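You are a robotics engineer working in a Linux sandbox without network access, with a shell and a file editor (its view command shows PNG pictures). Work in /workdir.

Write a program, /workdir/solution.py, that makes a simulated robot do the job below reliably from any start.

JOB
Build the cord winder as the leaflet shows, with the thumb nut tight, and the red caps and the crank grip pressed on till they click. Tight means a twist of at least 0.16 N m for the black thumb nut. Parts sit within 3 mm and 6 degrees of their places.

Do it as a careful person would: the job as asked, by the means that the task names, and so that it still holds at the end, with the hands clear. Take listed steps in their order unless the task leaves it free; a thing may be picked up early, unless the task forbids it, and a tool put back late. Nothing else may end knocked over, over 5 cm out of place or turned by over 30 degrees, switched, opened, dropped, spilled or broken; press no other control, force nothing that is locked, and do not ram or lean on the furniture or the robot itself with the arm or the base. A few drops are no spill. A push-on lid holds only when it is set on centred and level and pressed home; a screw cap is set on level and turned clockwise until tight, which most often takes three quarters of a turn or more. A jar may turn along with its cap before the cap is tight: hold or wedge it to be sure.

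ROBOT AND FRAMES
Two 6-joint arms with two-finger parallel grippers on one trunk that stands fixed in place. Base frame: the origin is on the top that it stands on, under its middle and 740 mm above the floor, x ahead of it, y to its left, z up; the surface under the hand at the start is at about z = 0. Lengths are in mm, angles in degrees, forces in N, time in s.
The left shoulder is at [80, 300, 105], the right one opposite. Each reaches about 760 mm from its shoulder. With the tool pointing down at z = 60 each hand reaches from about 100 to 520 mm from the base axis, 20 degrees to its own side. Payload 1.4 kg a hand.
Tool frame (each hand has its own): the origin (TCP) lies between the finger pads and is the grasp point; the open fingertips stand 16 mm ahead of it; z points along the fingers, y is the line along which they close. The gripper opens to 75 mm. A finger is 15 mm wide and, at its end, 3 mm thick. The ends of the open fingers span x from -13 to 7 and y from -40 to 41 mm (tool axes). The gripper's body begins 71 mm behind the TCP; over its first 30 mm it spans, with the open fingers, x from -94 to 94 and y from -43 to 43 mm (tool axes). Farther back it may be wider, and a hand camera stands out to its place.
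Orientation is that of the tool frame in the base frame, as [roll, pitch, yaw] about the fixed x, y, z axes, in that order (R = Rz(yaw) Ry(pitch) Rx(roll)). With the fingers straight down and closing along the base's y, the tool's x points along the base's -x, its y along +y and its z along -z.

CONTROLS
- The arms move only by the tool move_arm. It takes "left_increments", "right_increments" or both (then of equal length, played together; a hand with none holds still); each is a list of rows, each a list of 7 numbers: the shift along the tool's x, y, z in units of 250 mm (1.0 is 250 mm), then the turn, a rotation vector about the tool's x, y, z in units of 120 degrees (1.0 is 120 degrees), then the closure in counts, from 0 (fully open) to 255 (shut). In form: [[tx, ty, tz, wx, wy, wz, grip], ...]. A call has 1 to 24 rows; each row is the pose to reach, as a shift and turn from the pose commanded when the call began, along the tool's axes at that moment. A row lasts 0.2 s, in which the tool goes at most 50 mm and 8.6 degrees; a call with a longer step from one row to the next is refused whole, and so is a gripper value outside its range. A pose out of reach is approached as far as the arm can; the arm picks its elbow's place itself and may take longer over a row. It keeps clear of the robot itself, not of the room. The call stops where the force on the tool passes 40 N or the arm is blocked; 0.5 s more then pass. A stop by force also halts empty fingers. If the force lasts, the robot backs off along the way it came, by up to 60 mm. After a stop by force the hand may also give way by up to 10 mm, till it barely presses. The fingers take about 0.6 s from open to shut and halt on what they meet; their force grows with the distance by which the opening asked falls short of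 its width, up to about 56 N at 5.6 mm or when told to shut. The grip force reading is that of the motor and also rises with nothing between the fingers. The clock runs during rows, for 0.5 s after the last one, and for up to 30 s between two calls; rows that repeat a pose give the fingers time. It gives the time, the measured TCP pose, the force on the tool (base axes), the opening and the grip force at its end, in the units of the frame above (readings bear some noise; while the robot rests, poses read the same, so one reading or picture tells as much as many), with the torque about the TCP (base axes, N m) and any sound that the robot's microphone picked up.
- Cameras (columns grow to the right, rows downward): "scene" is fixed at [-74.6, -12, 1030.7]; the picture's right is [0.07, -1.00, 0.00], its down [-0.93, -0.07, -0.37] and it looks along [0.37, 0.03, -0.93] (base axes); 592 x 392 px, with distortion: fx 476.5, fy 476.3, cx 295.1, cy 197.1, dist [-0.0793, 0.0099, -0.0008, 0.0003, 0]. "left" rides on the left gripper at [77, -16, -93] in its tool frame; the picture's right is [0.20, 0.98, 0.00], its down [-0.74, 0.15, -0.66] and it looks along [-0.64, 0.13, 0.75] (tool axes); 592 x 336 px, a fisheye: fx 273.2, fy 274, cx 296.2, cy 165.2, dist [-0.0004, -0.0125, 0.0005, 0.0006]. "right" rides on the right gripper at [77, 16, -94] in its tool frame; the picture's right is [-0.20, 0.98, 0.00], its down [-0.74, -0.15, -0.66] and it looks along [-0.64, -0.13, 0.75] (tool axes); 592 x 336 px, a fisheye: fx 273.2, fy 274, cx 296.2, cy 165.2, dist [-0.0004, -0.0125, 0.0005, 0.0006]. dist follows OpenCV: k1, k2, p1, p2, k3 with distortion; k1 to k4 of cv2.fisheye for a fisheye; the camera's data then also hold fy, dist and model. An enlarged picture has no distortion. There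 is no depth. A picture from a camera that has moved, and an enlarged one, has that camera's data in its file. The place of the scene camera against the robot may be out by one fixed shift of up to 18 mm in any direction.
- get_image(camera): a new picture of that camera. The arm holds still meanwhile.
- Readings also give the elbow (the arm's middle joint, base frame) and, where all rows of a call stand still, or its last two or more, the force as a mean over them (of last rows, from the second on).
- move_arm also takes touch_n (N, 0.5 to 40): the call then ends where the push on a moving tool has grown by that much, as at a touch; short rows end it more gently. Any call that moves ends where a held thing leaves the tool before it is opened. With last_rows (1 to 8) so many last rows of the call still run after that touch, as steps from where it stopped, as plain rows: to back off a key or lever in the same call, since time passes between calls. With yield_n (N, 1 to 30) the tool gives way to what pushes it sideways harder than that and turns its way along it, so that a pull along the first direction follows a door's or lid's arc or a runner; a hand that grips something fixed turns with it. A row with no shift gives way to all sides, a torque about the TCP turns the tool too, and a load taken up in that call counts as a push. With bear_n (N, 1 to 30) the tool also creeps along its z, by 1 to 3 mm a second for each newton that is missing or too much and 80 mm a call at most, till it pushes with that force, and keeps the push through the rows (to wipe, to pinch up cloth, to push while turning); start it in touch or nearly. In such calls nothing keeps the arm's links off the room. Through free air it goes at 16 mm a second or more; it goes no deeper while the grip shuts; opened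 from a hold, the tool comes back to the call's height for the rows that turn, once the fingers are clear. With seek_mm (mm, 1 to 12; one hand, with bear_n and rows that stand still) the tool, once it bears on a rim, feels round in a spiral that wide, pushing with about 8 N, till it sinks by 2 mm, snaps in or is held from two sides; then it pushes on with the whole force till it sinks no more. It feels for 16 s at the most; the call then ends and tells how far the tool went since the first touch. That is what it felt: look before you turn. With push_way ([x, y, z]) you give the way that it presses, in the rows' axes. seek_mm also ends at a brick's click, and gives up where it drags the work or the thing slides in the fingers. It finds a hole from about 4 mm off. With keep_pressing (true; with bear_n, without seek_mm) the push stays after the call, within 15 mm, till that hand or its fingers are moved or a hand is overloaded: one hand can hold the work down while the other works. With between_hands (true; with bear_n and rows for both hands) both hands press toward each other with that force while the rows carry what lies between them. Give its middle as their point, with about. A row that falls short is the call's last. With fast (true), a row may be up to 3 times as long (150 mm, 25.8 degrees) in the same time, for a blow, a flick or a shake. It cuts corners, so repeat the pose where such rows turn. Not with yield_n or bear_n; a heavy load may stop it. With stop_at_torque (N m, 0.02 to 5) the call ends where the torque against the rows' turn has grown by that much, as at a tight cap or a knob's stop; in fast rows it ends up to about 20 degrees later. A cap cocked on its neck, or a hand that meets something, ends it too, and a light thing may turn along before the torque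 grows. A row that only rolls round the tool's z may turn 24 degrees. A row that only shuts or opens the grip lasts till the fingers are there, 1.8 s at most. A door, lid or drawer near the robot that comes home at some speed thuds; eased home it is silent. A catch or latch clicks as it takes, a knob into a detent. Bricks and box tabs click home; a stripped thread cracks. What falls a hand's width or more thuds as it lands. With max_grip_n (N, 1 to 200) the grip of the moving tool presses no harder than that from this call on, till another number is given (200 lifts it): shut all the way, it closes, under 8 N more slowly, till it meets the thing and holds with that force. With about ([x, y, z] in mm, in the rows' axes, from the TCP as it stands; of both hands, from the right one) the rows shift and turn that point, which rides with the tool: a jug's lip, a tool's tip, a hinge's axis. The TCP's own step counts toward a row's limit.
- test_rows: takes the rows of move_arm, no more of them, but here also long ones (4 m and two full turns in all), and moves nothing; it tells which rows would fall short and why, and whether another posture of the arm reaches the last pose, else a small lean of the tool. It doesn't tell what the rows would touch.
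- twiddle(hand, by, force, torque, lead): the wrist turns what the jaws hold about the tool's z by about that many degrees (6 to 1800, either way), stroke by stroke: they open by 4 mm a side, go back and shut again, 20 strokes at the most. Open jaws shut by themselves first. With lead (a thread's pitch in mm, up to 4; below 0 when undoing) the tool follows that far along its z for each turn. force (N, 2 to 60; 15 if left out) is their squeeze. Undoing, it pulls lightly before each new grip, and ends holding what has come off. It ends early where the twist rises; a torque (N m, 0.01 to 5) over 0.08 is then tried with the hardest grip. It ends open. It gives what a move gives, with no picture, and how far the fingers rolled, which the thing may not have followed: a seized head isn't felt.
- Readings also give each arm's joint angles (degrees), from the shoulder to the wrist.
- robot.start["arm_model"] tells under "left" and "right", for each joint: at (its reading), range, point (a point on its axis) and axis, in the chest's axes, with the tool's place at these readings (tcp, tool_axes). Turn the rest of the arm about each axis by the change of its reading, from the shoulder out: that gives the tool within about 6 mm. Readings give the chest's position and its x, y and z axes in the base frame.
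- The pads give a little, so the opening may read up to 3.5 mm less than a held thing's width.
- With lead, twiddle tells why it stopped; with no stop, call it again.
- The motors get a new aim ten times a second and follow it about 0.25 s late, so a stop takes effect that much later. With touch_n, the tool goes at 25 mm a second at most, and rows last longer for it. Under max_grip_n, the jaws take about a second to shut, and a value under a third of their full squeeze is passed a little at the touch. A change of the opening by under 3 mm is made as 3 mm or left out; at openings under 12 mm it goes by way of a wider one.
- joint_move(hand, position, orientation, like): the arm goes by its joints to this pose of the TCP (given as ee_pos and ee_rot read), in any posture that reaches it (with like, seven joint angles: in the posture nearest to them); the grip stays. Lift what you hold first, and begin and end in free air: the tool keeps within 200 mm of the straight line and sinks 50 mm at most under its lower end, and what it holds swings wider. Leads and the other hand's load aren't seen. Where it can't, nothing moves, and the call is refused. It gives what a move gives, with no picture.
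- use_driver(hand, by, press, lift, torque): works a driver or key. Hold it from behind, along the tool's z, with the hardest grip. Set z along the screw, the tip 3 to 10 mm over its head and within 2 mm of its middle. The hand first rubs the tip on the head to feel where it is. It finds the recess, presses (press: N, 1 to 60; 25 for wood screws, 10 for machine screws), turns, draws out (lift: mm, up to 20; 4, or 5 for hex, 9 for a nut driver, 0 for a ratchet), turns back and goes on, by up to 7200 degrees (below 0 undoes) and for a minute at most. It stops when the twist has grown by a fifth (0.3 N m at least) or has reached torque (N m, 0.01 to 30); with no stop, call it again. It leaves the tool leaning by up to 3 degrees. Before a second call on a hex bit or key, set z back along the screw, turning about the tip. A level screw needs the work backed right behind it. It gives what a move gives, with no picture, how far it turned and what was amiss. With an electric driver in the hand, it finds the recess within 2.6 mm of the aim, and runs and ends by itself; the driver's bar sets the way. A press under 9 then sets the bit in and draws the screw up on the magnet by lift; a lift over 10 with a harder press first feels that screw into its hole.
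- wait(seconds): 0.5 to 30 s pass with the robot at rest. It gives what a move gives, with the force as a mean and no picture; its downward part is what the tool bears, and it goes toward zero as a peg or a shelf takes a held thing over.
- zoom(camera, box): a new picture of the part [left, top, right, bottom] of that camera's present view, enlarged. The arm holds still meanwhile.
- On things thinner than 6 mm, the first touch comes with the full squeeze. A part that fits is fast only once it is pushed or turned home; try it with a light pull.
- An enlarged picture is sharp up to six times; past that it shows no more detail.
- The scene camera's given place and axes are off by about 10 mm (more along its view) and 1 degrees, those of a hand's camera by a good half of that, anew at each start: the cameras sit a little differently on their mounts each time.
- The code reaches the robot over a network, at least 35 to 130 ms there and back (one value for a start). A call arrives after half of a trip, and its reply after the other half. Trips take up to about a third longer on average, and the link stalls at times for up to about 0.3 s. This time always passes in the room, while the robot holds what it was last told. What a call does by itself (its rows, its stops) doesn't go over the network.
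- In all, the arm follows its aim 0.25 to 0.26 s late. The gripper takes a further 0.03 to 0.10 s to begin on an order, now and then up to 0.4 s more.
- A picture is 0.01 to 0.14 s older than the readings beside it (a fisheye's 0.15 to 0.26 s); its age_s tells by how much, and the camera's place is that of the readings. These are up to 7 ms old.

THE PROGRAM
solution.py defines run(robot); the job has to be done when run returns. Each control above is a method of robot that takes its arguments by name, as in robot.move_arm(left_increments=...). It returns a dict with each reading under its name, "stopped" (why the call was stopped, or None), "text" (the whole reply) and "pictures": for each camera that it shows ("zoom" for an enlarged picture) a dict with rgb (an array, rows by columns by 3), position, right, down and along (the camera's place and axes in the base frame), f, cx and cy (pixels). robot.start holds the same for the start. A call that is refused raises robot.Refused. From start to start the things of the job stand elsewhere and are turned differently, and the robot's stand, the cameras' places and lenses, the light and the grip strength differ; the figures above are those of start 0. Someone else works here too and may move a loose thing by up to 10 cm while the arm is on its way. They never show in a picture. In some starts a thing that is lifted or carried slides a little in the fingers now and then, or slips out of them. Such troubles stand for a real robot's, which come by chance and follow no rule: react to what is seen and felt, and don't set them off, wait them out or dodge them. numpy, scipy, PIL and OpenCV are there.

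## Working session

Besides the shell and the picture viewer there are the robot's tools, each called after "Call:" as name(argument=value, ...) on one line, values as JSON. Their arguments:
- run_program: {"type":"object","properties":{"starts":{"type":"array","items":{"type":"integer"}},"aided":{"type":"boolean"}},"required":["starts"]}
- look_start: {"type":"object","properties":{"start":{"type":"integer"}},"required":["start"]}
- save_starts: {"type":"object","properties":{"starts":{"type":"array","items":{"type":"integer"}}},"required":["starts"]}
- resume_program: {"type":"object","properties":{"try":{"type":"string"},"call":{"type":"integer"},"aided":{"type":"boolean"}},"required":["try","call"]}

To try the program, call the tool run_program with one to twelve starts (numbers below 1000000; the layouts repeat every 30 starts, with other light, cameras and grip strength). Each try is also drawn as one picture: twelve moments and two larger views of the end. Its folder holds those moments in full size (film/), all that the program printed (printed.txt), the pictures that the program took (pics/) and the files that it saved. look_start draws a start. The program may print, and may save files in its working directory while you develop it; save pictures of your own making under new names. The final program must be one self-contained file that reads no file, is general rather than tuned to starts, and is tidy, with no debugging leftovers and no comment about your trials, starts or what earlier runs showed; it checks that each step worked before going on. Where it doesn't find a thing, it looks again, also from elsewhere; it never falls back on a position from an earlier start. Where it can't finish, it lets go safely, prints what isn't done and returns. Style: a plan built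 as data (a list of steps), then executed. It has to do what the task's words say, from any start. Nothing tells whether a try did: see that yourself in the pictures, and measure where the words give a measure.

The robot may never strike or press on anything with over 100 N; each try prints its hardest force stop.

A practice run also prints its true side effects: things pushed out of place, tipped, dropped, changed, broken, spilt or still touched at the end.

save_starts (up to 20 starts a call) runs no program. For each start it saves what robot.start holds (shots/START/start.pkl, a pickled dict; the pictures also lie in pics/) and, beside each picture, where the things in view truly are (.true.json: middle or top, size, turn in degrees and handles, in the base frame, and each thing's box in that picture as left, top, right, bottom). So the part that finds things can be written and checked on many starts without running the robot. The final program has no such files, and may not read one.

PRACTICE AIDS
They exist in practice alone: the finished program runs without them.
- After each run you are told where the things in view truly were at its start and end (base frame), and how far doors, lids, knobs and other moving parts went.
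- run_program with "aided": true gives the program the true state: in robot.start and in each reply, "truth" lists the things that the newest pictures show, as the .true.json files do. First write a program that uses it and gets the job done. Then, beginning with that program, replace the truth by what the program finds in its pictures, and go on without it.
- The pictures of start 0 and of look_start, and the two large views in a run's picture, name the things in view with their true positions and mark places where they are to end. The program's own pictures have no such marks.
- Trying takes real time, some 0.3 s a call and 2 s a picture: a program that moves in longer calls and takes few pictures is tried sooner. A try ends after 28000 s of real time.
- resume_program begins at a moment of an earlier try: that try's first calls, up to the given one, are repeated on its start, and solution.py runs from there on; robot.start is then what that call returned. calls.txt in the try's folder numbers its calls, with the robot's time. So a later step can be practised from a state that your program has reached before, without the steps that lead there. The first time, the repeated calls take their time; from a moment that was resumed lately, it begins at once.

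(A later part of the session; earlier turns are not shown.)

```bash
cd /workdir && cat src/e_table.py src/g_grasp.py; cat build.sh final.sh cov.py; ls runs | tail -15
```

```text
# ------------------------------------------------------------------ what is on the table

class Part(Body):
    """A part of the kit; steps holds the steps of the plan that have been done with it."""

    def __init__(self, kind, pose):
        super().__init__(kind.solids, pose)
        self.kind, self.steps, self.merit = kind, [], 1.0

    @property
    def fitted(self):
        return bool(self.steps)

    @property
    def fallen(self):
        return self.kind is not self.kind.upright

    @property
    def middle(self):
        return carry(self.pose, (0, 0, self.kind.height / 2))


def about_shaft(degrees):
    return motion([0, 0, 0, 0, 0, math.radians(degrees)], np.r_[SHAFT, 0])


class Table:
    """The things that are known to be there."""

    def __init__(self):
        self.plate, self.leaflet, self.parts, self.hints = None, None, [], []

    def lose(self, part):
        """Forgets a part, but not where it was."""
        self.parts.remove(part)
        self.hints.append(part.pose[:3, 3])

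    def missing(self):
        counts = [(kind, kind.count - sum(part.kind.upright is kind for part in self.parts)) for kind in KINDS]
        return [(kind, count) for kind, count in counts if count > 0]

    def bodies(self, but=()):
        return [body for body in (self.plate, self.leaflet, *self.parts) if body and body not in but]

    def floors(self):
        """The flat pieces on which a part may have come to rest."""
        discs = [part for part in self.parts if part.kind.marks]
        return [Body(body.solids[:1], body.pose) for body in (TABLE_TOP, self.plate, *discs)]

    def loose(self, kind):
        return [part for part in self.parts if part.kind.upright is kind and not part.fitted]

    def fitted(self, kind):
        return [part for part in self.parts if part.kind is kind and part.fitted]

    def reel(self):
        """The fitted parts that turn together on the shaft."""
        return [part for kind in (ORANGE, PEG, YELLOW, GRIP) for part in self.fitted(kind)]

    def turn_reel(self, degrees):
        for part in self.reel():
            part.pose = about_shaft(degrees) @ part.pose

    def cloud(self, but=()):
        return np.vstack([np.empty((0, 3))] + [body.cloud() for body in self.bodies(but)])


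# ------------------------------------------------------------------ finding a way

TRAVEL_FLOOR, TRAVEL_ROOM = 68.0, 14.0


def hand_bodies(arm, tool, opening):
    return fingers(tool, opening) + fingers(tool, opening, WEBS) + [Body(arm.solids, tool)]


def clearance(arm, q, opening, cloud, load=None):
    """How near the hand at these joint angles, with a load (in the tool's frame), comes to the cloud."""
    tool = arm.tool_at(q)
    bodies = hand_bodies(arm, tool, opening) + ([load.moved(tool)] if load else [])
    bodies.append(Body([WRIST_MOTOR], arm.stand @ links(arm.side, q + arm.offsets)[3]))
    cloud = cloud[np.abs(cloud[:, :2] - tool[:2, 3]).max(1) < 230]
    room = FAR
    for body in bodies:
        lowest = min(carry(body.pose, solid.points)[:, 2].min() for solid in body.solids)
        points = carry(inverse(body.pose), cloud[cloud[:, 2] > lowest - FAR])
        room = min(room, *(solid.distance(points) for solid in body.solids))
    return room


def lowest_point(arm, q, opening, load=None):
    tool = arm.tool_at(q)
    return min(body.corners()[:, 2].min()
               for body in hand_bodies(arm, tool, opening) + ([load.moved(tool)] if load else []))


def leaning_out(arm, tool):
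    """Joint angles for the tool, leaned outward as far as the wrist's range makes it necessary."""
    bearing = math.radians(arm.bearing_to(tool[:3, 3]))
    axis = np.array([math.sin(bearing), -math.cos(bearing), 0])
    for extra in np.radians(np.arange(0, 50, 2)):
        q = arm.joints_for(motion(np.r_[0, 0, 0, axis * extra], tool[:3, 3]) @ tool)
        if joint_room(q) > 0:
            return q
    return None


def route(arm, goal, cloud):
    """Joint waypoints to the goal that keep clear of things: up, over and down, as low as will do."""
    start, end = arm.joints, arm.joints_for(goal)
    if joint_room(end) < -2:
        raise Trouble(f"the {arm.name} arm can't reach there")
    ends = [arm.tool, goal]
    rooms = [clearance(arm, q, arm.opening, cloud, arm.load) for q in (start, end)]
    rooms = [min(TRAVEL_ROOM, room - 3) if room > 0 else -FAR for room in rooms]

    def rise(tool, height):
        return [leaning_out(arm, shift(z=z - tool[2, 3]) @ tool)
                for z in np.linspace(tool[2, 3], height, int(max(height - tool[2, 3], 0) / 20 + 1.9))[1:]]

    def shortfall(q, wanted):
        return wanted - clearance(arm, q, arm.opening, cloud, arm.load)

    best = None
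    for height in np.arange(min(tool[2, 3] for tool in ends), 290, 20):
        up, down = rise(ends[0], height), rise(ends[1], height)
        if any(q is None for q in up + down):
            break
        first, last = ([start] + up)[-1], ([end] + down)[-1]
        over = [first] + arm.between(first, last, 15.0)
        faults = [shortfall(q, rooms[0]) for q in up] + [shortfall(q, rooms[1]) for q in down]
        for q in over:
            way = [np.linalg.norm(arm.tool_at(q)[:2, 3] - tool[:2, 3]) for tool in ends]
            wanted = min(TRAVEL_ROOM, *(max(room, 3) + 0.2 * far for room, far in zip(rooms, way)))
            faults.append(shortfall(q, wanted) + FAR * (shortfall(q, 0) > 0))
            if min(way) > 25:
                faults.append(TRAVEL_FLOOR - lowest_point(arm, q, arm.opening, arm.load))
        if best is None or max(faults) < best[0]:
            best = max(faults), up + ([end] + down)[::-1]
        if best[0] <= 0:
            break
    if best is None or best[0] > TRAVEL_ROOM - 5:
        raise Trouble(f"there is no free way for the {arm.name} arm")
    return best[1]


def travel(arm, table, goal):
    arm.set_calibration(arm.calibration)
    arm.follow(route(arm, goal, table.cloud()), pace=22.0 if arm.load else 38.0)


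def lookout(arm, point, swing, tilt, height):
    """A pose within reach, as near to the wanted one as can be, with the point in view below the fingertips."""
    changes = [(more, up) for more in range(-45, 31, 3) for up in range(-60, 31, 10) if height + up >= 120]
    for more, up in sorted(changes, key=lambda change: abs(change[0]) + abs(change[1]) / 2):
        tool = hand_pose((0, 0, height + up), arm.bearing_to(np.array(point)) + swing, tilt + more)
        camera = (tool @ arm.mount)[:3, 3]
        sight = tool[:3, :3] @ unit(np.array([-0.42, arm.side * 0.1, 1]))
        tool = shift(*(np.array(point) - camera - sight * (point[2] - camera[2]) / sight[2])) @ tool
        if sight[2] < -0.3 and joint_room(arm.joints_for(tool)) > 1 and arm.reach_to(tool[:3, 3]) > 165:
            return tool
    raise Trouble(f"the {arm.name} arm can't get a view of that place")


# ------------------------------------------------------------------ calibrating an arm on the plate

WIDE_BOX = (128, 0, 464, 336)
# Where to look for the plate (robot's frame, for the left arm), and the views of it that fix the
# arm's calibration: (swing, tilt, height).
PLATE_GUESSES = [(330, -30), (330, 120), (330, -170), (220, 0)]
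PLATE_VIEWS = [(0, 22, 185), (-35, 25, 185), (35, 25, 185), (0, 42, 175), (15, 30, 235), (-15, 12, 175)]


def spot_plate(view):
    """The plate's rough pose in a view that shows most of it, else None."""
    seen = view.cover(view.hand, 6) == 0
    evidence = (seen * (view.colour("plate") * (1 - view.colour("green")) - 0.4)).astype(np.float32)
    cells = np.stack(np.meshgrid(np.arange(-100, 101) * 4.0, np.arange(-100, 101) * 4.0, [18.0]), -1)[:, :, 0]
    best = (0.25, None)
    for yaw in range(-90, 90, 4):
        frame = shift(300) @ spin(2, yaw)
        pixels = view.project(carry(frame, cells))
        score = cv2.blur(sample(evidence, pixels) * view.shows(pixels), (33, 65), borderType=cv2.BORDER_CONSTANT)
        if score.max() > best[0]:
            row, column = np.unravel_index(score.argmax(), score.shape)
            best = score.max(), frame @ shift(*cells[row, column, :2])
    return best[1]


def fit_plate(view, pose, spread, colour_windows):
    fit = Fit([(view, [Body(PLATE, pose)], view.hand)], pose[:3, 3], spread, colour_windows)
    return fit, fit.move @ pose


def solve_arm(arm, sights):
    """Calibrates the arm so that the cameras' poses agree with the sights of the plate.

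    A sight holds joint angles, the camera's pose as seen from the plate and that pose's weight.
    """
    def misfit(values):
        arm.set_calibration(values)
        errors = [weight @ step_of(arm.tool_at(q) @ arm.mount @ inverse(camera), camera[:3, 3])
                  for q, camera, weight in sights]
        return np.r_[np.ravel(errors), (values - usual) / CALIBRATION_SPREAD]

    usual = np.r_[arm.calibration[:2], 0, arm.calibration[3], np.zeros(13)]
    arm.set_calibration(least_squares(misfit, arm.calibration, loss="soft_l1", max_nfev=30).x)


def sight_of(q, view, fit, pose):
    """What a fit of the plate tells about the camera that took the view."""
    lever = np.eye(6)
    lever[:3, 3:] = np.cross(view.camera[:3, 3] - pose[:3, 3], np.eye(3))
    lever = np.kron(np.eye(2), pose[:3, :3].T) @ lever
    doubt = lever @ np.linalg.inv(fit.information / 20 + 1e-6 * np.eye(6)) @ lever.T
    doubt += np.diag(np.r_[[0.8] * 3, np.radians([0.15] * 3)] ** 2)
    return q, inverse(pose) @ view.camera, np.linalg.inv(np.linalg.cholesky(doubt))


def find_plate(arm, swing):
    """Ties the arm's frame to the plate by a view that leaves no doubt about which way round it lies."""
    arm.set_calibration(np.zeros(len(CALIBRATION_SPREAD)))
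    for x, y in PLATE_GUESSES:
        place = x, y * arm.side
        for more in (0, 15, -15):
            travel(arm, Table(), lookout(arm, (*place, 15), (swing + more) * arm.side, 35, 195))
            view = arm.view(WIDE_BOX)
            pose = spot_plate(view)
            if pose is None:
                break
            fits = [fit_plate(view, pose @ spin(2, turn), [25, 25, 20, 5, 5, 6], (40, 30, 22, 15, 10, 7, 5))
                    for turn in (0, 180)]
            (rival, _), (fit, pose) = sorted(fits, key=lambda pair: pair[0].quality)
            dbg('find plate', arm.name, '%.2f %.2f' % (fit.quality, rival.quality), pose[:3, 3])
            if fit.quality > max(0.5, rival.quality + 0.15):
                sight = sight_of(arm.joints, view, fit, pose)
                arm.set_calibration(np.r_[pose[:2, 3], 0, heading(pose[:2, 0]), np.zeros(13)])
                solve_arm(arm, [sight])
                return [(arm.joints, view)], [sight]
            place = pose[:2, 3]
    raise Trouble(f"the {arm.name} camera doesn't find the base plate")


def retaken(arm, q, view):
    """The view with its camera and hand where the arm's present calibration puts them."""
    move = arm.tool_at(q) @ arm.mount @ inverse(view.camera)
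    view.camera, view.hand = move @ view.camera, [body.moved(move) for body in view.hand]
    return view


def view_plate(arm, table, shots, sights):
    """Adds views of the plate from several sides to the shots, and calibrates the arm as it goes."""
    for swing, tilt, height in PLATE_VIEWS:
        travel(arm, table, lookout(arm, (0, 0, 20), swing * arm.side, tilt, height))
        view = arm.view_of(table.plate.corners(), 20)
        shots.append((arm.joints, view))
        fit, pose = fit_plate(view, np.eye(4), [10, 10, 10, 2, 2, 2], (30, 20, 14, 9, 6))
        if fit.quality > 0.45:
            sights.append(sight_of(arm.joints, view, fit, pose))
            solve_arm(arm, sights)
    return shots


def reconcile(arm, shots):
    """Calibrates the arm on all the shots together; tells whether enough of them agree."""
    fits = [(q, view, *fit_plate(retaken(arm, q, view), np.eye(4), [1, 1, 1, 0.2, 0.2, 0.2], (6,)))
            for q, view in shots]
    sights = [sight_of(*entry) for entry in fits if entry[2].quality > 0.55]
    dbg('plate q', np.array([entry[2].quality for entry in fits]))
    if len(sights) >= 4:
        solve_arm(arm, sights)
    return len(sights) >= 4


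def calibrate_arm(arm, table):
    """Finds where the arm stands from the plate and how far its joints are off; gives the views."""
    table.plate = Body(PLATE, np.eye(4))
    for swing in (0, 20, -20):
        shots = view_plate(arm, table, *find_plate(arm, swing))
        if all(reconcile(arm, shots) for _ in range(2)):
            return [retaken(arm, q, view) for q, view in shots]
    raise Trouble(f"the {arm.name} arm's views of the plate don't agree")


# ------------------------------------------------------------------ choosing a grasp

PINCH, FINGERTIP = 11.0, 16.0
HOVER, ABOVE, GAP = 50.0, 22.0, 6.0
PICK_PLAY, RELEASE_PLAY = 13.0, 8.0
# The hand's tilt and its swing from the arm's own direction that are liked best at each new attempt.
MANNERS = [(20, 0), (27, 20), (20, -20), (14, 0), (27, -30), (20, 30)]
TILTS, BACKWARD_TILTS = (7, 14, 20, 27, 34, 41), (0, -7, -14, -21)
# A fallen part is taken with this tilt, from the side of its top, and put down with the opposite one.
RIGHTING_TILT = 45


class Step:
    """One thing to be done with a part at a post, which stands at a place on the plate or on a carrier.

    gates: the heights at which the part may catch on its way down, the first being the post's end,
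    each with how well the part has to be centred there; seat: the height of its foot at the end.
    """

    def __init__(self, name, action, kind, carrier, at, gates, seat):
        self.name, self.action, self.kind, self.carrier = name, action, kind, carrier
        self.at, self.gates, self.top, self.seat = at, gates, gates[0][0], seat

    def pose(self, table, height):
        """The pose of the part with its foot at this height on the post."""
        return (table.fitted(self.carrier)[0].pose if self.carrier else np.eye(4)) @ shift(*self.at, height)


def grasp_pose(foot, kind, bearing, tilt):
    """The tool as it holds an upright part whose foot is at the given point."""
    corner = (FINGERTIP - PINCH) * math.cos(math.radians(tilt)) + 6 * abs(math.sin(math.radians(tilt)))
    return hand_pose(foot + UP * (kind.tips + corner), bearing, tilt) @ shift(z=-PINCH)


def ease(arm, tools, opening, cloud):
    """How comfortably the hand takes these poses: 0 with room to spare, -99 not at all."""
    joints = [arm.joints_for(tool) for tool in tools]
    room, reaches = min(map(joint_room, joints)), [arm.reach_to(tool[:3, 3]) for tool in tools]
    if room < 1.5 or min(reaches) < 120:
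        return -99.0
    cloud = cloud[cloud[:, 2] > min(lowest_point(arm, q, opening) for q in joints) - 1]
    backs = [body.corners()[:, 2].min() for tool in tools for body in hand_bodies(arm, tool, opening)[2:]]
    free = min(*backs, *(clearance(arm, q, opening, cloud) for q in joints))
    if free < 1.5 or not arm.unfolded(joints):
        return -99.0
    return 1.5 * min(free - 8, 0) + 0.5 * min(room - 6, 0) + 0.06 * min(500 - max(reaches), 0)


def sight_room(camera, point, cloud):
    """How far the line of sight to the point passes from the things that rise above it."""
    cloud = cloud[(cloud[:, 2] > point[2] + 2) & (np.linalg.norm(cloud - point, axis=1) < 150)] - point
    way = unit(camera - point)
    return np.linalg.norm(cloud - np.outer(np.maximum(cloud @ way, 0), way), axis=1).min(initial=FAR)


def best_bearing(liked, rate, bearings=None):
    """The best rating and its bearing; the farther from the liked one, the worse."""
    best = (-99.0, liked)
    for bearing in sorted(liked + np.arange(-100, 101, 10) if bearings is None else bearings,
                          key=lambda bearing: abs(wrap(bearing - liked))):
        cost = (wrap(bearing - liked) / 45) ** 2
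        if -cost > best[0]:
            best = max(best, (rate(bearing) - cost, bearing))
    return best


def lowest_hold(step):
    """The height down to which the hand can take the part before the post's end meets its palm."""
    return max(step.seat, step.top - step.kind.tips - 66)


def wanted_yaw(table, kind):
    """The turn of a disc in its place: the crank toward the robot, the holes over the pegs."""
    return wrap(heading(table.fitted(ORANGE)[0].pose[:2, 0]), 60) if kind is YELLOW else 0.0


class Grasp:
    """How one arm takes a part and, for a step, brings it to its post: a tilt, and a bearing at each end."""

    def __init__(self, arm, table, part, step, tilt, swing):
        self.arm, self.part, self.tilt, self.cloud = arm, part, tilt, table.cloud([part])
        along = heading(part.pose[:2, 0]) + np.array([180] if tilt == RIGHTING_TILT else [180, 0])
        self.rating, self.pick_bearing = best_bearing(
            arm.bearing_to(part.middle) + swing, self.rate_pick, along if part.kind.lying else None)
        if step and self.rating > -99:
            turn = wanted_yaw(table, part.kind) - heading(part.pose[:2, 0])
            bearings = self.pick_bearing + turn + np.arange(0, 360, 60) if part.kind.marks else None
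            rating, self.place_bearing = best_bearing(
                arm.bearing_to(step.pose(table, 0)[:3, 3]) + swing,
                lambda bearing: self.rate_place(table, step, bearing, turn), bearings)
            self.rating += rating

    def pick_pose(self, foot, bearing):
        """The tool as it takes the part, leaning along with it."""
        leaning = motion(np.r_[0, 0, 0, aligning(UP, self.part.pose[:3, 2])], foot)
        return leaning @ grasp_pose(foot, self.part.kind, bearing, self.tilt)

    def rate_pick(self, bearing):
        tool = self.pick_pose(self.part.pose[:3, 3], bearing)
        tools = [tool @ shift(z=-back) for back in (0, HOVER / 2, HOVER)] + [shift(z=30) @ tool]
        return ease(self.arm, tools, self.part.kind.width + PICK_PLAY, self.cloud)

    def rate_place(self, table, step, bearing, turn):
        tools = [grasp_pose(step.pose(table, height)[:3, 3], step.kind, bearing, self.tilt)
                 for height in (lowest_hold(step), step.top + ABOVE)]
        room = sight_room((tools[1] @ self.arm.mount)[:3, 3], step.pose(table, step.top)[:3, 3], self.cloud)
        askew = step.kind is YELLOW and abs(wrap(bearing - self.pick_bearing - turn)) > 1
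        return ease(self.arm, tools, step.kind.width + RELEASE_PLAY, self.cloud) + 0.2 * min(room - 25, 0) - 1.2 * askew


def tilts_for(part, step, liked):
    """The tilts with which the part may be taken, each with its cost, the best liked first."""
    tilts = sorted(TILTS if step else TILTS + BACKWARD_TILTS, key=lambda tilt: abs(tilt - liked - 2))
    costs = [(tilt, ((tilt - liked) / 12) ** 2 + 12 * part.fallen) for tilt in tilts]
    if part.fallen:
        return [] if step else [(RIGHTING_TILT, 0)] + costs
    return costs


def choose_grasp(arms, table, parts, step, attempt):
    """The easiest way to take one of the parts, for the step or just to set it aside; None if there is none."""
    options = sorted(((arm, part) for part in parts for arm in arms),
                     key=lambda option: option[0].reach_to(option[1].middle))
    (liked, swing), best = MANNERS[attempt % len(MANNERS)], None
    for arm, part in options:
        for tilt, cost in tilts_for(part, step, liked):
            grasp = Grasp(arm, table, part, step, tilt, swing)
            grasp.rating -= cost
            if best is None or grasp.rating > best.rating:
                best = grasp
            if best.rating > -2.5:
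                return best
    return best if best and best.rating > -45 else None
#!/bin/bash
# [STOP=n] [FROM=runs/x/state_NN.pkl] build.sh [extra files...]: library + extras + harness
cd /workdir && cat src/*.py "$@" harness.py > solution.py
echo "_STOP = ${STOP:-99}" >> solution.py
if [ -n "$FROM" ]; then echo "_STATE = '$(base64 -w0 $FROM)'" >> solution.py; python3 -c "import pickle;print('resume at call',pickle.load(open('$FROM','rb'))['n'])"; else echo "_STATE = None" >> solution.py; fi
python3 -m py_compile solution.py
#!/bin/bash
cd /workdir && cat src/*.py | grep -v '^ *dbg(' > solution.py && python3 -m py_compile solution.py && python3 lint.py
from dev import *
arms,table=load_state('/workdir/runs/063_start317/state_00.pkl'); R=records('063_start317')
wide={}
for n,(nm,k,r) in enumerate(R):
    if nm=='zoom' and tuple(k['box'])==WIDE_BOX: wide[k['camera']]=decode(r)['pictures']['zoom']
xs,ys=np.arange(330,-211,-30),np.arange(540,-451,-15)
cells=np.array([[(x,y,10.) for y in ys] for x in xs])
def cov(L,swings):
    tot=np.zeros(cells.shape[:2],int)
    for arm in arms:
        for x,y,tilt in L:
            for sw in swings:
                p=np.array([x,y if arm.side>0 else MIRROR_Y-y,0])
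                try: tool=lookout(arm,p,sw,tilt,180)
                except Trouble: print('no',arm.name,p,sw); continue
                v=View(wide[arm.name],tool@arm.mount,fingers(tool,0)+[Body(PALM,tool)],arm.grey)
                px=v.project(cells); ok=v.shows(px)&(sample(v.cover(v.hand,4),px)==0)&(np.linalg.norm(cells-v.camera[:3,3],axis=2)<450)
                tot+=ok
                if L is not LOOKOUTS and (x,y,tilt) not in LOOKOUTS: print(arm.name,p,sw,tool[:3,3],v.camera[:3,3],'tilt %.0f'%(180-lean(tool)),arm.joints_for(tool))
    for x,row in zip(xs,tot): print('%4d'%x,''.join('.' if c==0 else str(min(c,9)) for c in row))
print([a.foot for a in arms]); cov(LOOKOUTS,(0,30)); cov(LOOKOUTS+eval(sys.argv[1]),(0,30))
062_start227
062_start317
062_start347
063_start317
063_start347
064_start370
064_start371
064_start372
064_start373
064_start374
064_start375
064_start376
064_start377
064_start378
064_start379
```

```bash
cd /workdir && cat x10.py x11.py harness.py; cat src/d_arm.py; cat runs/064_start373/printed.txt | head -40
```

```text
# practice only: lets the discs slip out of the hand on their way
_DROPS = {}; _plain_travel = travel
def _slip(arm):
    dbg('SABOTAGE', arm.load.kind.name, carry(arm.tool, arm.load.pose[:3, 3]))
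    arm.set_opening(arm.load.kind.width + 10); arm.set_opening(0); arm.robot.wait(seconds=1.0)
    T = arm.robot.get_image(camera='scene').get('truth') or []; T = T['things'] if isinstance(T, dict) else T
    dbg('TRUTH', [(t['name'], np.array(t['centre']) - [333, -60, 0], t['tilt']) for t in T if (t['tilt'] > 5 or t['name'] == arm.load.kind.name) and t['name'] != 'leaflet'])
    raise Trouble('the held thing left the tool (practice)')
def travel(arm, table, goal):
    if not _DROPS:
        rng = np.random.default_rng(int(abs(arm.aim[0, 3] * 10)) + _SEED)
        _DROPS[None] = 0
        for index in (5, 13): _DROPS[index] = rng.uniform(0.55, 1.0)
        dbg('DROPS', _DROPS)
    index = PLAN.index(undone(table)[0]) if arm.load and undone(table) else -1
    if index in _DROPS and arm.load.kind is PLAN[index].kind:
        way = [arm.joints] + route(arm, goal, table.cloud())
        path = [q for a, b in zip(way, way[1:]) for q in arm.between(a, b, 22.0)]
        n = max(1, int(_DROPS.pop(index) * len(path))); dbg('SABOTAGE row', n, 'of', len(path))
        arm.follow(path[:n], 40)
        _slip(arm)
    _plain_travel(arm, table, goal)
_SEED = 2

_cands = candidates; _done = []
def candidates(table, step):
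    parts = _cands(table, step)
    if step.name == "red cap 2" and not _done and abs(REC.start['right_ee_pos'][0] - _X227) > 0.05:
        _done.append(1); parts[0].pose = shift(5, 11) @ parts[0].pose; dbg('SPOILED')
    return parts
_X227 = 0

# ---- dev harness
import pickle as _pk, time as _tm, traceback as _tb, sys as _sys, os as _os, base64 as _b64
np.set_printoptions(precision=2, suppress=True, linewidth=200)
_ALL = KINDS + [p for k in KINDS for p in k.postures[1:]]
class _Rec:
    def __init__(s, robot):
        s._r = robot; s.start = robot.start; s.Refused = robot.Refused; s.calls = []; s.truth = None; s.t = 0
        s.f = open('rec.pkl', 'wb'); _pk.dump(('start', {}, robot.start), s.f); s.n = 0; s.k = 0
    def __getattr__(s, name):
        def call(**kw):
            r = getattr(s._r, name)(**kw); s.n += 1; s.k = 0; s.t = r.get('t', s.t)
            q = dict(r)
            if q.get('pictures'):
                q['pictures'] = {k: {**p, 'rgb': cv2.imencode('.jpg', p['rgb'], [cv2.IMWRITE_JPEG_QUALITY, 97, cv2.IMWRITE_JPEG_SAMPLING_FACTOR, 0x111111])[1].tobytes()} for k, p in q['pictures'].items()}
            _pk.dump((name, kw, q), s.f); s.f.flush()
            if r.get('truth'): s.truth = r['truth']
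            return r
        return call
_out = open('out.txt', 'w'); REC = None; _fits = open('fits.pkl', 'wb')
def dbg(*a):
    print('[%d %.0f]' % (REC.n, REC.t) if REC else '', *a, file=_out, flush=True)
_fit = Fit.__init__; _OL = []; _ol = Outline.__init__
def _ol2(self, *a, **k):
    _ol(self, *a, **k); _OL[:] = _OL[-3:] + [self]
Outline.__init__ = _ol2
def _fit2(self, shots, *a, **k):
    _fit(self, shots, *a, **k); self.outlines = _OL[-len(shots):]
    v = shots[0][0]
    _pk.dump((getattr(v, 'n', -1), self.outlines[0].pixels.astype(np.float32), self.matched[:len(self.outlines[0].pixels)]), _fits); _fits.flush()
Fit.__init__ = _fit2
_view = View.__init__
def _view2(self, *a, **k):
    _view(self, *a, **k); self.n = REC.n
View.__init__ = _view2
def _save(arms, table, index):
    A = [{k: v for k, v in a.__dict__.items() if k in ('aim', 'rest', 'bias', 'grip', 'mount', 'grey', 'calibration', 'reply')} for a in arms]
    for d, a in zip(A, arms):
        d['lens'] = {**a.lens, 'rgb': a.lens['rgb'].shape}; d['reply'] = {k: v for k, v in a.reply.items() if k not in ('pictures', 'truth', 'arm_model')}
    S = dict(n=REC.n, index=index, arms=A, leaflet=table.leaflet.pose if table.leaflet else None, parts=[(_ALL.index(p.kind), p.pose, [PLAN.index(t) for t in p.steps]) for p in table.parts], hints=table.hints)
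    _pk.dump(S, open('state_%02d.pkl' % index, 'wb'))
    if index >= _STOP: raise _Stop()
    return 'state %d saved at call %d' % (index, REC.n)
def _load(robot, S):
    arms = []; table = Table()
    for name, d in zip(SIDES, S['arms']):
        robot.start = {**d['reply'], 'pictures': {name: {**d['lens'], 'rgb': np.full(d['lens']['rgb'], 128, np.uint8)}}}
        a = Arm(robot, name); a.__dict__.update({k: v for k, v in d.items() if k != 'lens'}); a.set_mount(a.mount); a.set_calibration(a.calibration); arms.append(a)
    table.plate = Body(PLATE, np.eye(4)); table.leaflet = Body(LEAFLET, S['leaflet']) if S['leaflet'] is not None else None
    for k, pose, fitted in S['parts']:
        p = Part(_ALL[k], pose); p.steps = [PLAN[t] for t in fitted or []]; table.parts.append(p)
    table.hints = S.get('hints', [])
    return arms, table
_events = open('events.pkl', 'wb')
def _event(what, arm, table, view, **more):
    _pk.dump(dict(what=what, n=view.n, arm=arm.name, stand=arm.stand, calibration=arm.calibration, mount=arm.mount, grey=arm.grey, camera=view.camera,
                  load=arm.load and (_ALL.index(arm.load.kind), arm.load.pose, arm.load.merit), leaflet=table.leaflet.pose if table.leaflet else None,
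                  parts=[(_ALL.index(p.kind), p.pose, [PLAN.index(t) for t in p.steps]) for p in table.parts], **more), _events); _events.flush()
_held, _fixture = sight_held, sight_fixture
def sight_held(arm, table, view, *a):
    _event('held', arm, table, view); return _held(arm, table, view, *a)
def sight_fixture(arm, table, step, view, reach, *a):
    _event('fixture', arm, table, view, step=PLAN.index(step), reach=reach); return _fixture(arm, table, step, view, reach, *a)
def _step(move, centre):
    s = step_of(move, centre); return '%s %s' % (s[:3], np.degrees(s[3:]))
class _Stop(BaseException): pass
_run = run; _ST = []
def run(robot):
    global REC
    REC = _Rec(robot); t = _tm.time()
    try:
        if _STATE:
            S = _pk.loads(_b64.b64decode(_STATE)); REC.n = S['n']; arms, table = _load(REC, S)
            if 'experiment' in globals(): experiment(arms, table)
            else: execute(arms, table, (Trouble, robot.Refused, ValueError)); stand_clear(arms, table, Trouble)
        else: _run(REC)
    except _Stop: pass
    except Exception:
        dbg(_tb.format_exc()); print(_tb.format_exc()[-300:])
    dbg('real time', _tm.time() - t)

def lean(pose):
    """The angle between the pose's z axis and the vertical."""
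    return math.degrees(math.acos(np.clip(pose[2, 2], -1, 1)))




# ------------------------------------------------------------------ one arm

# How far each joint trails its command while it slides (degrees).
JOINT_LAG = np.array([0.15, 0.45, 0.4, 0.3, 0.22, 0.2])
# The stiffness of each joint's servo (N m a radian).
JOINT_STIFFNESS = np.array([80, 80, 80, 11, 11, 11])
# How far a joint is sent back before a small move, so that it doesn't stick (degrees).
RUN_UP = 1.3
# How far the arm's calibration may go: its stand (shift, turn), joints 2 to 6, the hand (shift, turn)
# and the lean of its foot.
CALIBRATION_SPREAD = np.array([60, 60, 5, 20, 1, 1, 3, 3, 3, 1.5, 1.5, 2, 0.3, 0.3, 0.3, 0.4, 1.2])


class Trouble(Exception):
    """A step didn't work out; the text says what was seen or felt."""


class Arm:
    """Moves one arm in the working frame and takes pictures with its camera."""

    def __init__(self, robot, name):
        self.robot, self.name, self.side = robot, name, SIDES[name]
        self.reply, self.lens = robot.start, robot.start["pictures"][name]
        self.aim, self.rest = self.reading(), self.joints
        self.bias, self.grip, self.heard = np.zeros(6), 0, ""
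        camera = shift(*self.lens["position"])
        axes = np.array([self.lens[axis] for axis in ("right", "down", "along")]).T
        camera[:3, :3] = Rotation.from_matrix(axes).as_matrix()
        self.set_mount(inverse(self.aim) @ camera)
        self.grey = table_grey(self.lens["rgb"])
        self.set_calibration(np.zeros(len(CALIBRATION_SPREAD)))
        self.load = None

    def set_mount(self, mount):
        self.mount, self.solids = mount, PALM + camera_solids(mount)

    def set_calibration(self, values):
        self.calibration = values
        foot = np.array([60, 300 * self.side, 0])
        leaning = motion(np.radians([0, 0, 0, *values[15:], 0]), foot)
        self.stand = inverse(shift(*values[:3]) @ spin(2, values[3])) @ leaning
        self.foot = carry(self.stand, foot)[:2]
        self.offsets = np.r_[0, values[4:9]]
        self.hand = motion(np.r_[values[9:12], np.radians(values[12:15])], np.zeros(3))

    def correct(self, move, view):
        """Takes the arm, and the view that it has just taken, to be off by this move hereabouts."""
        self.stand = move @ self.stand
        view.camera, view.hand = move @ view.camera, [body.moved(move) for body in view.hand]

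    def reading(self):
        pose = shift(*self.reply[self.name + "_ee_pos"])
        pose[:3, :3] = Rotation.from_euler("xyz", self.reply[self.name + "_ee_rot"], degrees=True).as_matrix()
        return pose

    @property
    def joints(self):
        return solve_joints(self.side, self.reading())

    @property
    def opening(self):
        return self.reply[self.name + "_width"]

    @property
    def tool(self):
        return self.tool_at(self.joints)

    def tool_at(self, q):
        return self.stand @ links(self.side, q + self.offsets)[-1] @ self.hand

    def joints_for(self, tool):
        return solve_joints(self.side, inverse(self.stand) @ tool @ inverse(self.hand)) - self.offsets

    def bearing_to(self, point):
        """The direction in which the arm points when it reaches for the point."""
        return heading(point[:2] - self.foot)

    def reach_to(self, point):
        return np.linalg.norm(point[:2] - self.foot)

    def rows(self, poses):
        steps = [step_of(inverse(self.aim) @ pose, np.zeros(3)) for pose in poses]
        return {self.name + "_increments":
                [[*(step[:3] / 250).tolist(), *(np.degrees(step[3:]) / 120).tolist(), self.grip] for step in steps]}

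    def unfolded(self, joints):
        """Whether the arm keeps clear of itself at these joint angles, with some to spare."""
        poses = [links(self.side, q + [0, -1.5, 1.5, 0, 0, 0])[-1] for q in joints if q[2] > 122]
        return not poses or "fall short" not in self.robot.test_rows(**self.rows(poses))["text"]

    def command(self, path, **options):
        """Sends the joint angles of the path as rows. A stop on torque is told; any other is trouble."""
        poses = [links(self.side, q)[-1] for q in path]
        for first in range(0, len(poses), 24):
            self.reply = self.robot.move_arm(**self.rows(poses[first:first + 24]), **options)
            self.heard += str(self.reply.get("heard") or "")
            self.aim = poses[first:first + 24][-1]
            dbg('HEARD', self.reply["heard"]) if self.reply.get("heard") else None
            stopped = self.reply["stopped"] or ("out of reach" in self.reply["text"] and "out of reach")
            if stopped:
                dbg('STOPPED', stopped, self.opening, self.heard, self.tool[:3, 3], self.reply['text'] if 'reach' in stopped else '')
                self.aim, self.rest = self.reading(), self.joints
                if "torque grew" in stopped:
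                    return False
                raise Trouble(f"the {self.name} arm was stopped: {stopped}")
        return True

    def follow(self, waypoints, pace=30.0, free=True, **options):
        """Goes through joint waypoints by at most pace mm a row, making up for the joints' lag."""
        start = self.joints
        path, last = [], solve_joints(self.side, self.aim)
        for before, q in zip([start] + waypoints, waypoints):
            goal = q + self.bias + JOINT_LAG * np.clip((q - before) / 0.25, -1, 1)
            path += self.between(last, goal, pace)
            last = goal
        self.rest = waypoints[-1] + self.bias
        done = self.command(path + [last], **options)
        if done and free:
            moved = np.abs(waypoints[-1] - ([start] + waypoints)[-2]) > 0.8
            error = np.clip(waypoints[-1] - self.joints, -1.5, 1.5)
            self.bias = np.clip(self.bias + np.where(moved, 0.2, 0.05) * error, -0.7, 0.7)
        return done

    def relax(self):
        """Stops pushing: the aim comes back to where the arm is."""
        self.follow([self.joints], free=False)

    def nudge(self, turns):
        """Turns some joints by small angles while the others stay."""
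        self.rest = self.rest + turns
        goal = self.rest + JOINT_LAG * np.sign(turns)
        self.command([goal - RUN_UP * np.sign(turns)] * 3 + [goal] * 2)

    def plunge(self, point, depth):
        """Lowers a point that rides with the tool by a turn of the shoulder alone."""
        shoulder = np.eye(6)[1]
        start, self.rest = self.rest, self.rest - shoulder * depth / self.slopes(point)[2, 1]
        way = self.rest - start + shoulder * JOINT_LAG
        self.command([start + way * share for share in (0, 0.25, 0.45, 0.65, 0.85, 1, 1)])

    def push(self, point, force):
        """Sets the servos so that a point of the tool, which is in touch, pushes with this force (N)."""
        torques = force @ np.degrees(self.slopes(point)) / 1000
        goal = self.rest + np.degrees(torques / JOINT_STIFFNESS)
        self.command(self.between(solve_joints(self.side, self.aim), goal, 5.0) + [goal])

    def slopes(self, point):
        """How far a point that rides with the tool goes for a degree of each joint."""
        q, local = self.joints, carry(inverse(self.tool), point)
        return np.array([carry(self.tool_at(q + turn), local) - point for turn in np.eye(6)]).T

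    def between(self, first, last, pace):
        """Evenly spaced joint angles after first and up to last, no row longer than pace."""
        count = 1
        while True:
            path = [first + (last - first) * k / count for k in range(count + 1)]
            poses = [links(self.side, q)[-1] for q in path]
            steps = np.array([step_of(inverse(a) @ b, np.zeros(3)) for a, b in zip(poses, poses[1:])])
            longest = max(np.linalg.norm(steps[:, :3], axis=1).max() / pace,
                          np.degrees(np.linalg.norm(steps[:, 3:], axis=1).max()) / min(8.0, 2 + pace / 4))
            if longest <= 1:
                return path[1:]
            count = max(count + 1, int(count * longest))

    def line(self, goal, pace=10.0, free=True, **options):
        """Takes the tool straight to the goal."""
        start = self.tool
        step = step_of(goal @ inverse(start), start[:3, 3])
        count = int(max(np.linalg.norm(step[:3]) / 25, np.degrees(np.linalg.norm(step[3:])) / 8)) + 1
        waypoints = [self.joints_for(motion(step * k / count, start[:3, 3]) @ start) for k in range(1, count + 1)]
        if min(map(joint_room, waypoints)) < -3:
            raise Trouble(f"the {self.name} arm can't reach that far")
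        return self.follow(waypoints, pace, free, **options)

    def settle(self, goal, within, tries=4):
        """Goes to the goal and corrects till the tool is within so many mm of it."""
        for _ in range(tries):
            self.line(goal)
            if np.linalg.norm(self.tool[:3, 3] - goal[:3, 3]) < within:
                return

    def set_opening(self, opening, **options):
        self.grip = int(round(255 * (1 - np.clip(opening / FULL_OPENING, 0, 1))))
        self.command([solve_joints(self.side, self.aim)] * 2, **options)

    def grips(self, kind):
        return abs(self.opening + 1 - kind.width) < 3

    def pixels(self, points):
        """Where points of the working frame lie in the camera's plain picture."""
        local = carry(inverse(self.tool @ self.mount), np.atleast_2d(points))
        angle = np.minimum(np.arctan2(np.hypot(local[:, 0], local[:, 1]), local[:, 2]), 1.3)
        bent = angle * (1 + np.polyval([*self.lens["dist"][::-1], 0], angle ** 2))
        flat = unit(local[:, :2]) * bent[:, None]
        return flat * [self.lens["f"], self.lens["fy"]] + [self.lens["cx"], self.lens["cy"]]

    def view(self, box):
        """An enlarged picture of the box."""
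        reply = self.robot.zoom(camera=self.name, box=[float(edge) for edge in box])
        tool = self.tool
        hand = fingers(tool, self.opening) + [Body(PALM, tool)]
        return View(reply["pictures"]["zoom"], tool @ self.mount, hand, self.grey)

    def view_of(self, points, margin=8.0):
        """An enlarged picture that takes in the points, as far as the camera sees them."""
        size = np.array(self.lens["rgb"].shape[1::-1])
        pixels = np.clip(self.pixels(points), 0, size)
        low, high = pixels.min(0), pixels.max(0)
        half = np.clip((high - low).max() / 2 + margin, 45, size[1] / 2)
        middle = np.clip((low + high) / 2, half, size - half)
        return self.view(np.r_[middle - half, middle + half])

    def calibrate_camera(self):
        """Finds the camera's place on the hand from pictures of the fingers; tells whether it has."""
        views = []
        for opening in (FULL_OPENING, FULL_OPENING / 2):
            self.set_opening(opening)
            views.append(self.view((150, 70, 440, 336)))
        self.grey = table_grey(views[0].image)
        for view in views:
            view.grey = self.grey
        tool, shots = self.tool, []
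        for view in views:
            to_last = views[-1].camera @ inverse(view.camera)
            view.camera = views[-1].camera
            shots.append((view, [body.moved(to_last) for body in view.hand[:2]], []))
        fit = Fit(shots, views[-1].camera[:3, 3], [8, 8, 8, 0.5, 0.5, 0.5], (60, 45, 30, 20, 14, 10, 7))
        dbg('camera', self.name, 'q %.2f' % fit.quality)
        if fit.quality > 0.5:
            self.set_mount(inverse(fit.move @ tool) @ tool @ self.mount)
        return fit.quality > 0.5
blue peg 6: a blue peg doesn't stand on its stud
blue peg 2: no blue peg is to be found
blue peg 2: no blue peg is to be found
blue peg 2: no blue peg is to be found
blue peg 2: no blue peg is to be found
blue peg 2: no blue peg is to be found
blue peg 2: no blue peg is to be found
blue peg 2: no blue peg is to be found
blue peg 2: no blue peg is to be found
blue peg 2: no blue peg is to be found
blue peg 2: no blue peg is to be found
Not done: blue peg 2, all pegs upright, yellow disc, upper white ring, thumb nut on the shaft, thumb nut tight, green crank grip, crank to the front
```

```bash
cd /workdir && cat src/b_shapes.py; ls runs/064_start373 runs/064_start373/film | head -40; cat fp.py
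```

```text
# ------------------------------------------------------------------ the things of the job

SHAFT, SHAFT_TOP = (0.0, 55.0), 140.8
PINS, PIN_TOP = [(21.0, -85.0), (-21.0, -85.0)], 86.2
DISC_TOP = 8.0
STUDS, STUD_TOP = around(52.0, 30), 23.5
CRANK, CRANK_TOP = (-60.6, 0.0), 26.5

TABLE_TOP = Body([Solid(block((-210, -450, -20), (330, 540, 0)))], np.eye(4))
PLATE = [
    Solid(block((-64.9, -130, -1.5), (64.9, 130, 15.1), 4.2), "plate"),
    Solid(block((-41.9, -105.2, 5), (41.9, -64.8, 46.4), 3.4), "plate"),
    Solid(lathe([(14.9, 8), (14.9, 20.4)], SHAFT), "plate"),
    Solid(lathe([(6, 10), (6, 126), (5.3, 126.7)], SHAFT), "steel"),
    Solid(lathe([(3.9, 110), (3.9, SHAFT_TOP - 0.7), (3.2, SHAFT_TOP)], SHAFT), "steel"),
    *[Solid(lathe([(4, 35), (4, PIN_TOP - 0.7), (3.3, PIN_TOP)], at), "steel") for at in PINS],
    *[Solid(lathe([(4.8, 15), (4.3, 16.2), (2.2, 17.4)], (x, y)), "steel") for x in (-54, 54) for y in (-119, 119)],
]
LEAFLET_WIDTH, LEAFLET_LEAN = 424.0, shift(z=3) @ spin(1, 30)
LEAFLET = [Solid(carry(LEAFLET_LEAN, block((-2, -215, -3), (2, 215, 303))))]


def disc(colour, hub_top):
    return [Solid(lathe([(74.3, 0), (75, 0.7), (75, DISC_TOP - 0.7), (74.3, DISC_TOP)]), colour),
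            Solid(lathe([(15, 2), (15, hub_top - 0.7), (14.3, hub_top)]), colour), hole(6.4, hub_top)]


class Kind:
    """A kind of loose part. It stands on z = 0 and is gripped where it is width wide, with the
    fingertips at the height tips. It may also come to rest turned over by the angles in falls."""

    def __init__(self, name, count, width, tips, solids, falls=()):
        self.name, self.count, self.width, self.tips, self.solids = name, count, width, tips, solids
        corners = np.vstack([solid.points for solid in solids])
        self.radius, self.height = np.hypot(*corners[:, :2].T).max(), corners[:, 2].max()
        self.footprint = np.ptp(corners[corners[:, 2] < 0.1, 0])
        self.colour = solids[0].colour
        self.marks = [solid for solid in solids if np.hypot(*solid.centre[:2]) > 5]
        self.upright, self.turn, self.lying = self, np.eye(4), False
        self.postures = [self] + [Fallen(self, degrees) for degrees in falls]


class Fallen(Kind):
    """A kind as it rests on its side, its top toward x, or upside down; turn is the upright kind's pose in it."""

    def __init__(self, upright, degrees):
        turn = spin(1, degrees) @ shift(z=-0.6 * upright.height)
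        low, high = np.percentile(Body(upright.solids, turn).corners()[:, 2], (0, 100))
        turn = shift(z=-low) @ turn
        solids = [Solid(carry(turn, solid.points), solid.colour) for solid in upright.solids + [hole(4.7, 0)]]
        super().__init__(upright.name, 0, upright.width, max((high - low) / 2 - 6.5, 2.5), solids)
        self.upright, self.turn, self.lying, self.marks = upright, turn, degrees == 90, []


ROLLER = Kind("grey roller", 2, 34, 10, [
    Solid(lathe([(16.8, 0), (17, 0.2), (17, 6.7), (15, 15.01)]), "grey"),
    Solid(lathe([(15, 14.99), (17, 23.3), (17, 29.8), (16.8, 30)]), "grey", rim=29.8), hole(4.7, 29.3)], [90])
CAP = Kind("red cap", 2, 18, 3, [Solid(lathe([(8.7, 0), (9, 0.3), (9, 12.4), (6.8, 16)]), "red")], [90, 180])
RING = Kind("white ring", 2, 30, 1.5, [
    Solid(lathe([(14.4, 0), (15, 0.6), (15, 9.4), (14.4, 10)]), "white", rim=10), hole(7.6, 10)])
PEG = Kind("blue peg", 6, 20, 26, [
    Solid(lathe([(10, 0), (10, 50)]), "blue"), Solid(lathe([(5.1, 45), (5.1, 58.5), (3.05, 62)]), "blue")], [90])
NUT = Kind("black thumb nut", 1, 35, 5, [
    Solid(lathe([(16.55, 7), (16.55, 18)]), "black", rim=18), Solid(lathe([(17.1, 6), (17.1, 16.3)]), "black"),
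    Solid(lathe([(10, 0), (10, 7)]), "black"), hole(4.3, 18)], [90, 180])
GRIP = Kind("green crank grip", 1, 22, 12, [Solid(lathe([(10.8, 0), (11, 0.2), (11, 33), (8, 40)]), "green")], [90])
ORANGE = Kind("orange disc", 1, 30, 12, disc("orange", 32) + [
    Solid(lathe([(5, 2), (5, STUD_TOP - 3.3), (3.4, STUD_TOP)], at), "steel") for at in STUDS])
YELLOW = Kind("yellow disc", 1, 30, 11, disc("yellow", 28) + [hole(5.7, DISC_TOP, at) for at in STUDS] + [
    Solid(lathe([(3.6, 2), (3.6, CRANK_TOP - 0.8), (3, CRANK_TOP)], CRANK), "steel")])
KINDS = [ORANGE, YELLOW, PEG, GRIP, CAP, NUT, ROLLER, RING]


# ------------------------------------------------------------------ the hands

# Cross-sections of the finger on the +y side, from its tip to its root.
FINGER_SECTIONS = np.array([
    [(5.97, 0, 16), (5.97, 3.01, 16), (-6.66, 0, 15.32), (-6.66, 2.6, 15.32)],
    [(6.25, 0.6, -10.65), (6.25, 7.39, -10.65), (-30.26, 1.12, -10.39), (-30.26, 5, -10.39)],
    [(6.66, 1.44, -47.82), (6.66, 22.47, -47.82), (-56.21, 2.48, -42.4), (-56.21, 8, -42.4)],
    [(6.01, 1.76, -61.94), (6.01, 24.4, -61.94), (-64.34, 3.28, -61.43), (-64.34, 20.4, -61.43)]])
FINGERS = {side: [Solid(FINGER_SECTIONS[k:k + 2].reshape(-1, 3) * [1, side, 1], "black" if k < 2 else None)
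                  for k in range(3)] + [Solid(block((-94, side * 12 - 13, -80), (9, side * 12 + 13, -57)))]
           for side in (1, -1)}
# The web from the back of each finger to its slide, which the camera doesn't see.
WEB = np.array([(-30, 0, -8), (-30, 6, -8), (-94, 0, -54), (-94, 25, -54), (-30, 0, -57), (-30, 25, -57)])
WEBS = {side: [Solid(WEB * [1, side, 1])] for side in (1, -1)}
PALM = [Solid(block((-95, -46, -97), (9, 46, -62))), Solid(block((-95, -30, -200), (-13, 30, -95), 12))]
WRIST_MOTOR = Solid(block((-45, -35, -33), (98, 35, 110), 15))
FULL_OPENING = 75.0


def fingers(tool, opening, shapes=FINGERS):
    return [Body(shapes[side], tool @ shift(y=side * opening / 2)) for side in (1, -1)]


def camera_solids(mount):
    """The camera at its place on the hand, and the bar that holds it."""
    case = carry(mount, block((-16, -16, -34), (16, 16, 3)))
    bar = np.vstack([carry(mount, block((-9, -9, -34), (9, 9, -20))), block((-20, -10, -144), (-10, 10, -126))])
    return [Solid(case), Solid(bar)]
runs/064_start373:
calls.txt
film
film.png
pics
printed.txt
solution.py

runs/064_start373/film:
00_0s.png
01_39s.png
02_95s.png
03_133s.png
04_188s.png
05_295s.png
06_408s.png
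07_622s.png
08_728s.png
09_850s.png
10_1046s.png
11_1165s.png
# fp.py size cols run call,call,...: pictures of a final-build run by call number
import sys,glob,cv2,numpy as np
size,cols,run=int(sys.argv[1]),int(sys.argv[2]),sys.argv[3]
d=glob.glob(f'/workdir/runs/{run}*')[0]
calls=[int(l.split()[0]) for l in open(d+'/calls.txt') if l.split() and l.split()[-1]=='zoom']
pics=sorted(glob.glob(d+'/pics/*_zoom.png'),key=lambda p:int(p.split('/')[-1].split('_')[0]))
print(len(calls),len(pics))
M=dict(zip(calls,pics)); ims=[]
for n in map(int,sys.argv[4].split(',')):
    im=cv2.imread(M[n])[::-1,::-1]; im=cv2.resize(im,(size,size),interpolation=cv2.INTER_AREA); cv2.putText(im,f'{n}',(4,16),0,.5,(0,255,255),1,cv2.LINE_AA); ims.append(im)
while len(ims)%cols: ims.append(np.zeros_like(ims[0]))
cv2.imwrite('/workdir/tmp/a.png',np.vstack([np.hstack(ims[i:i+cols]) for i in range(0,len(ims),cols)]))
```

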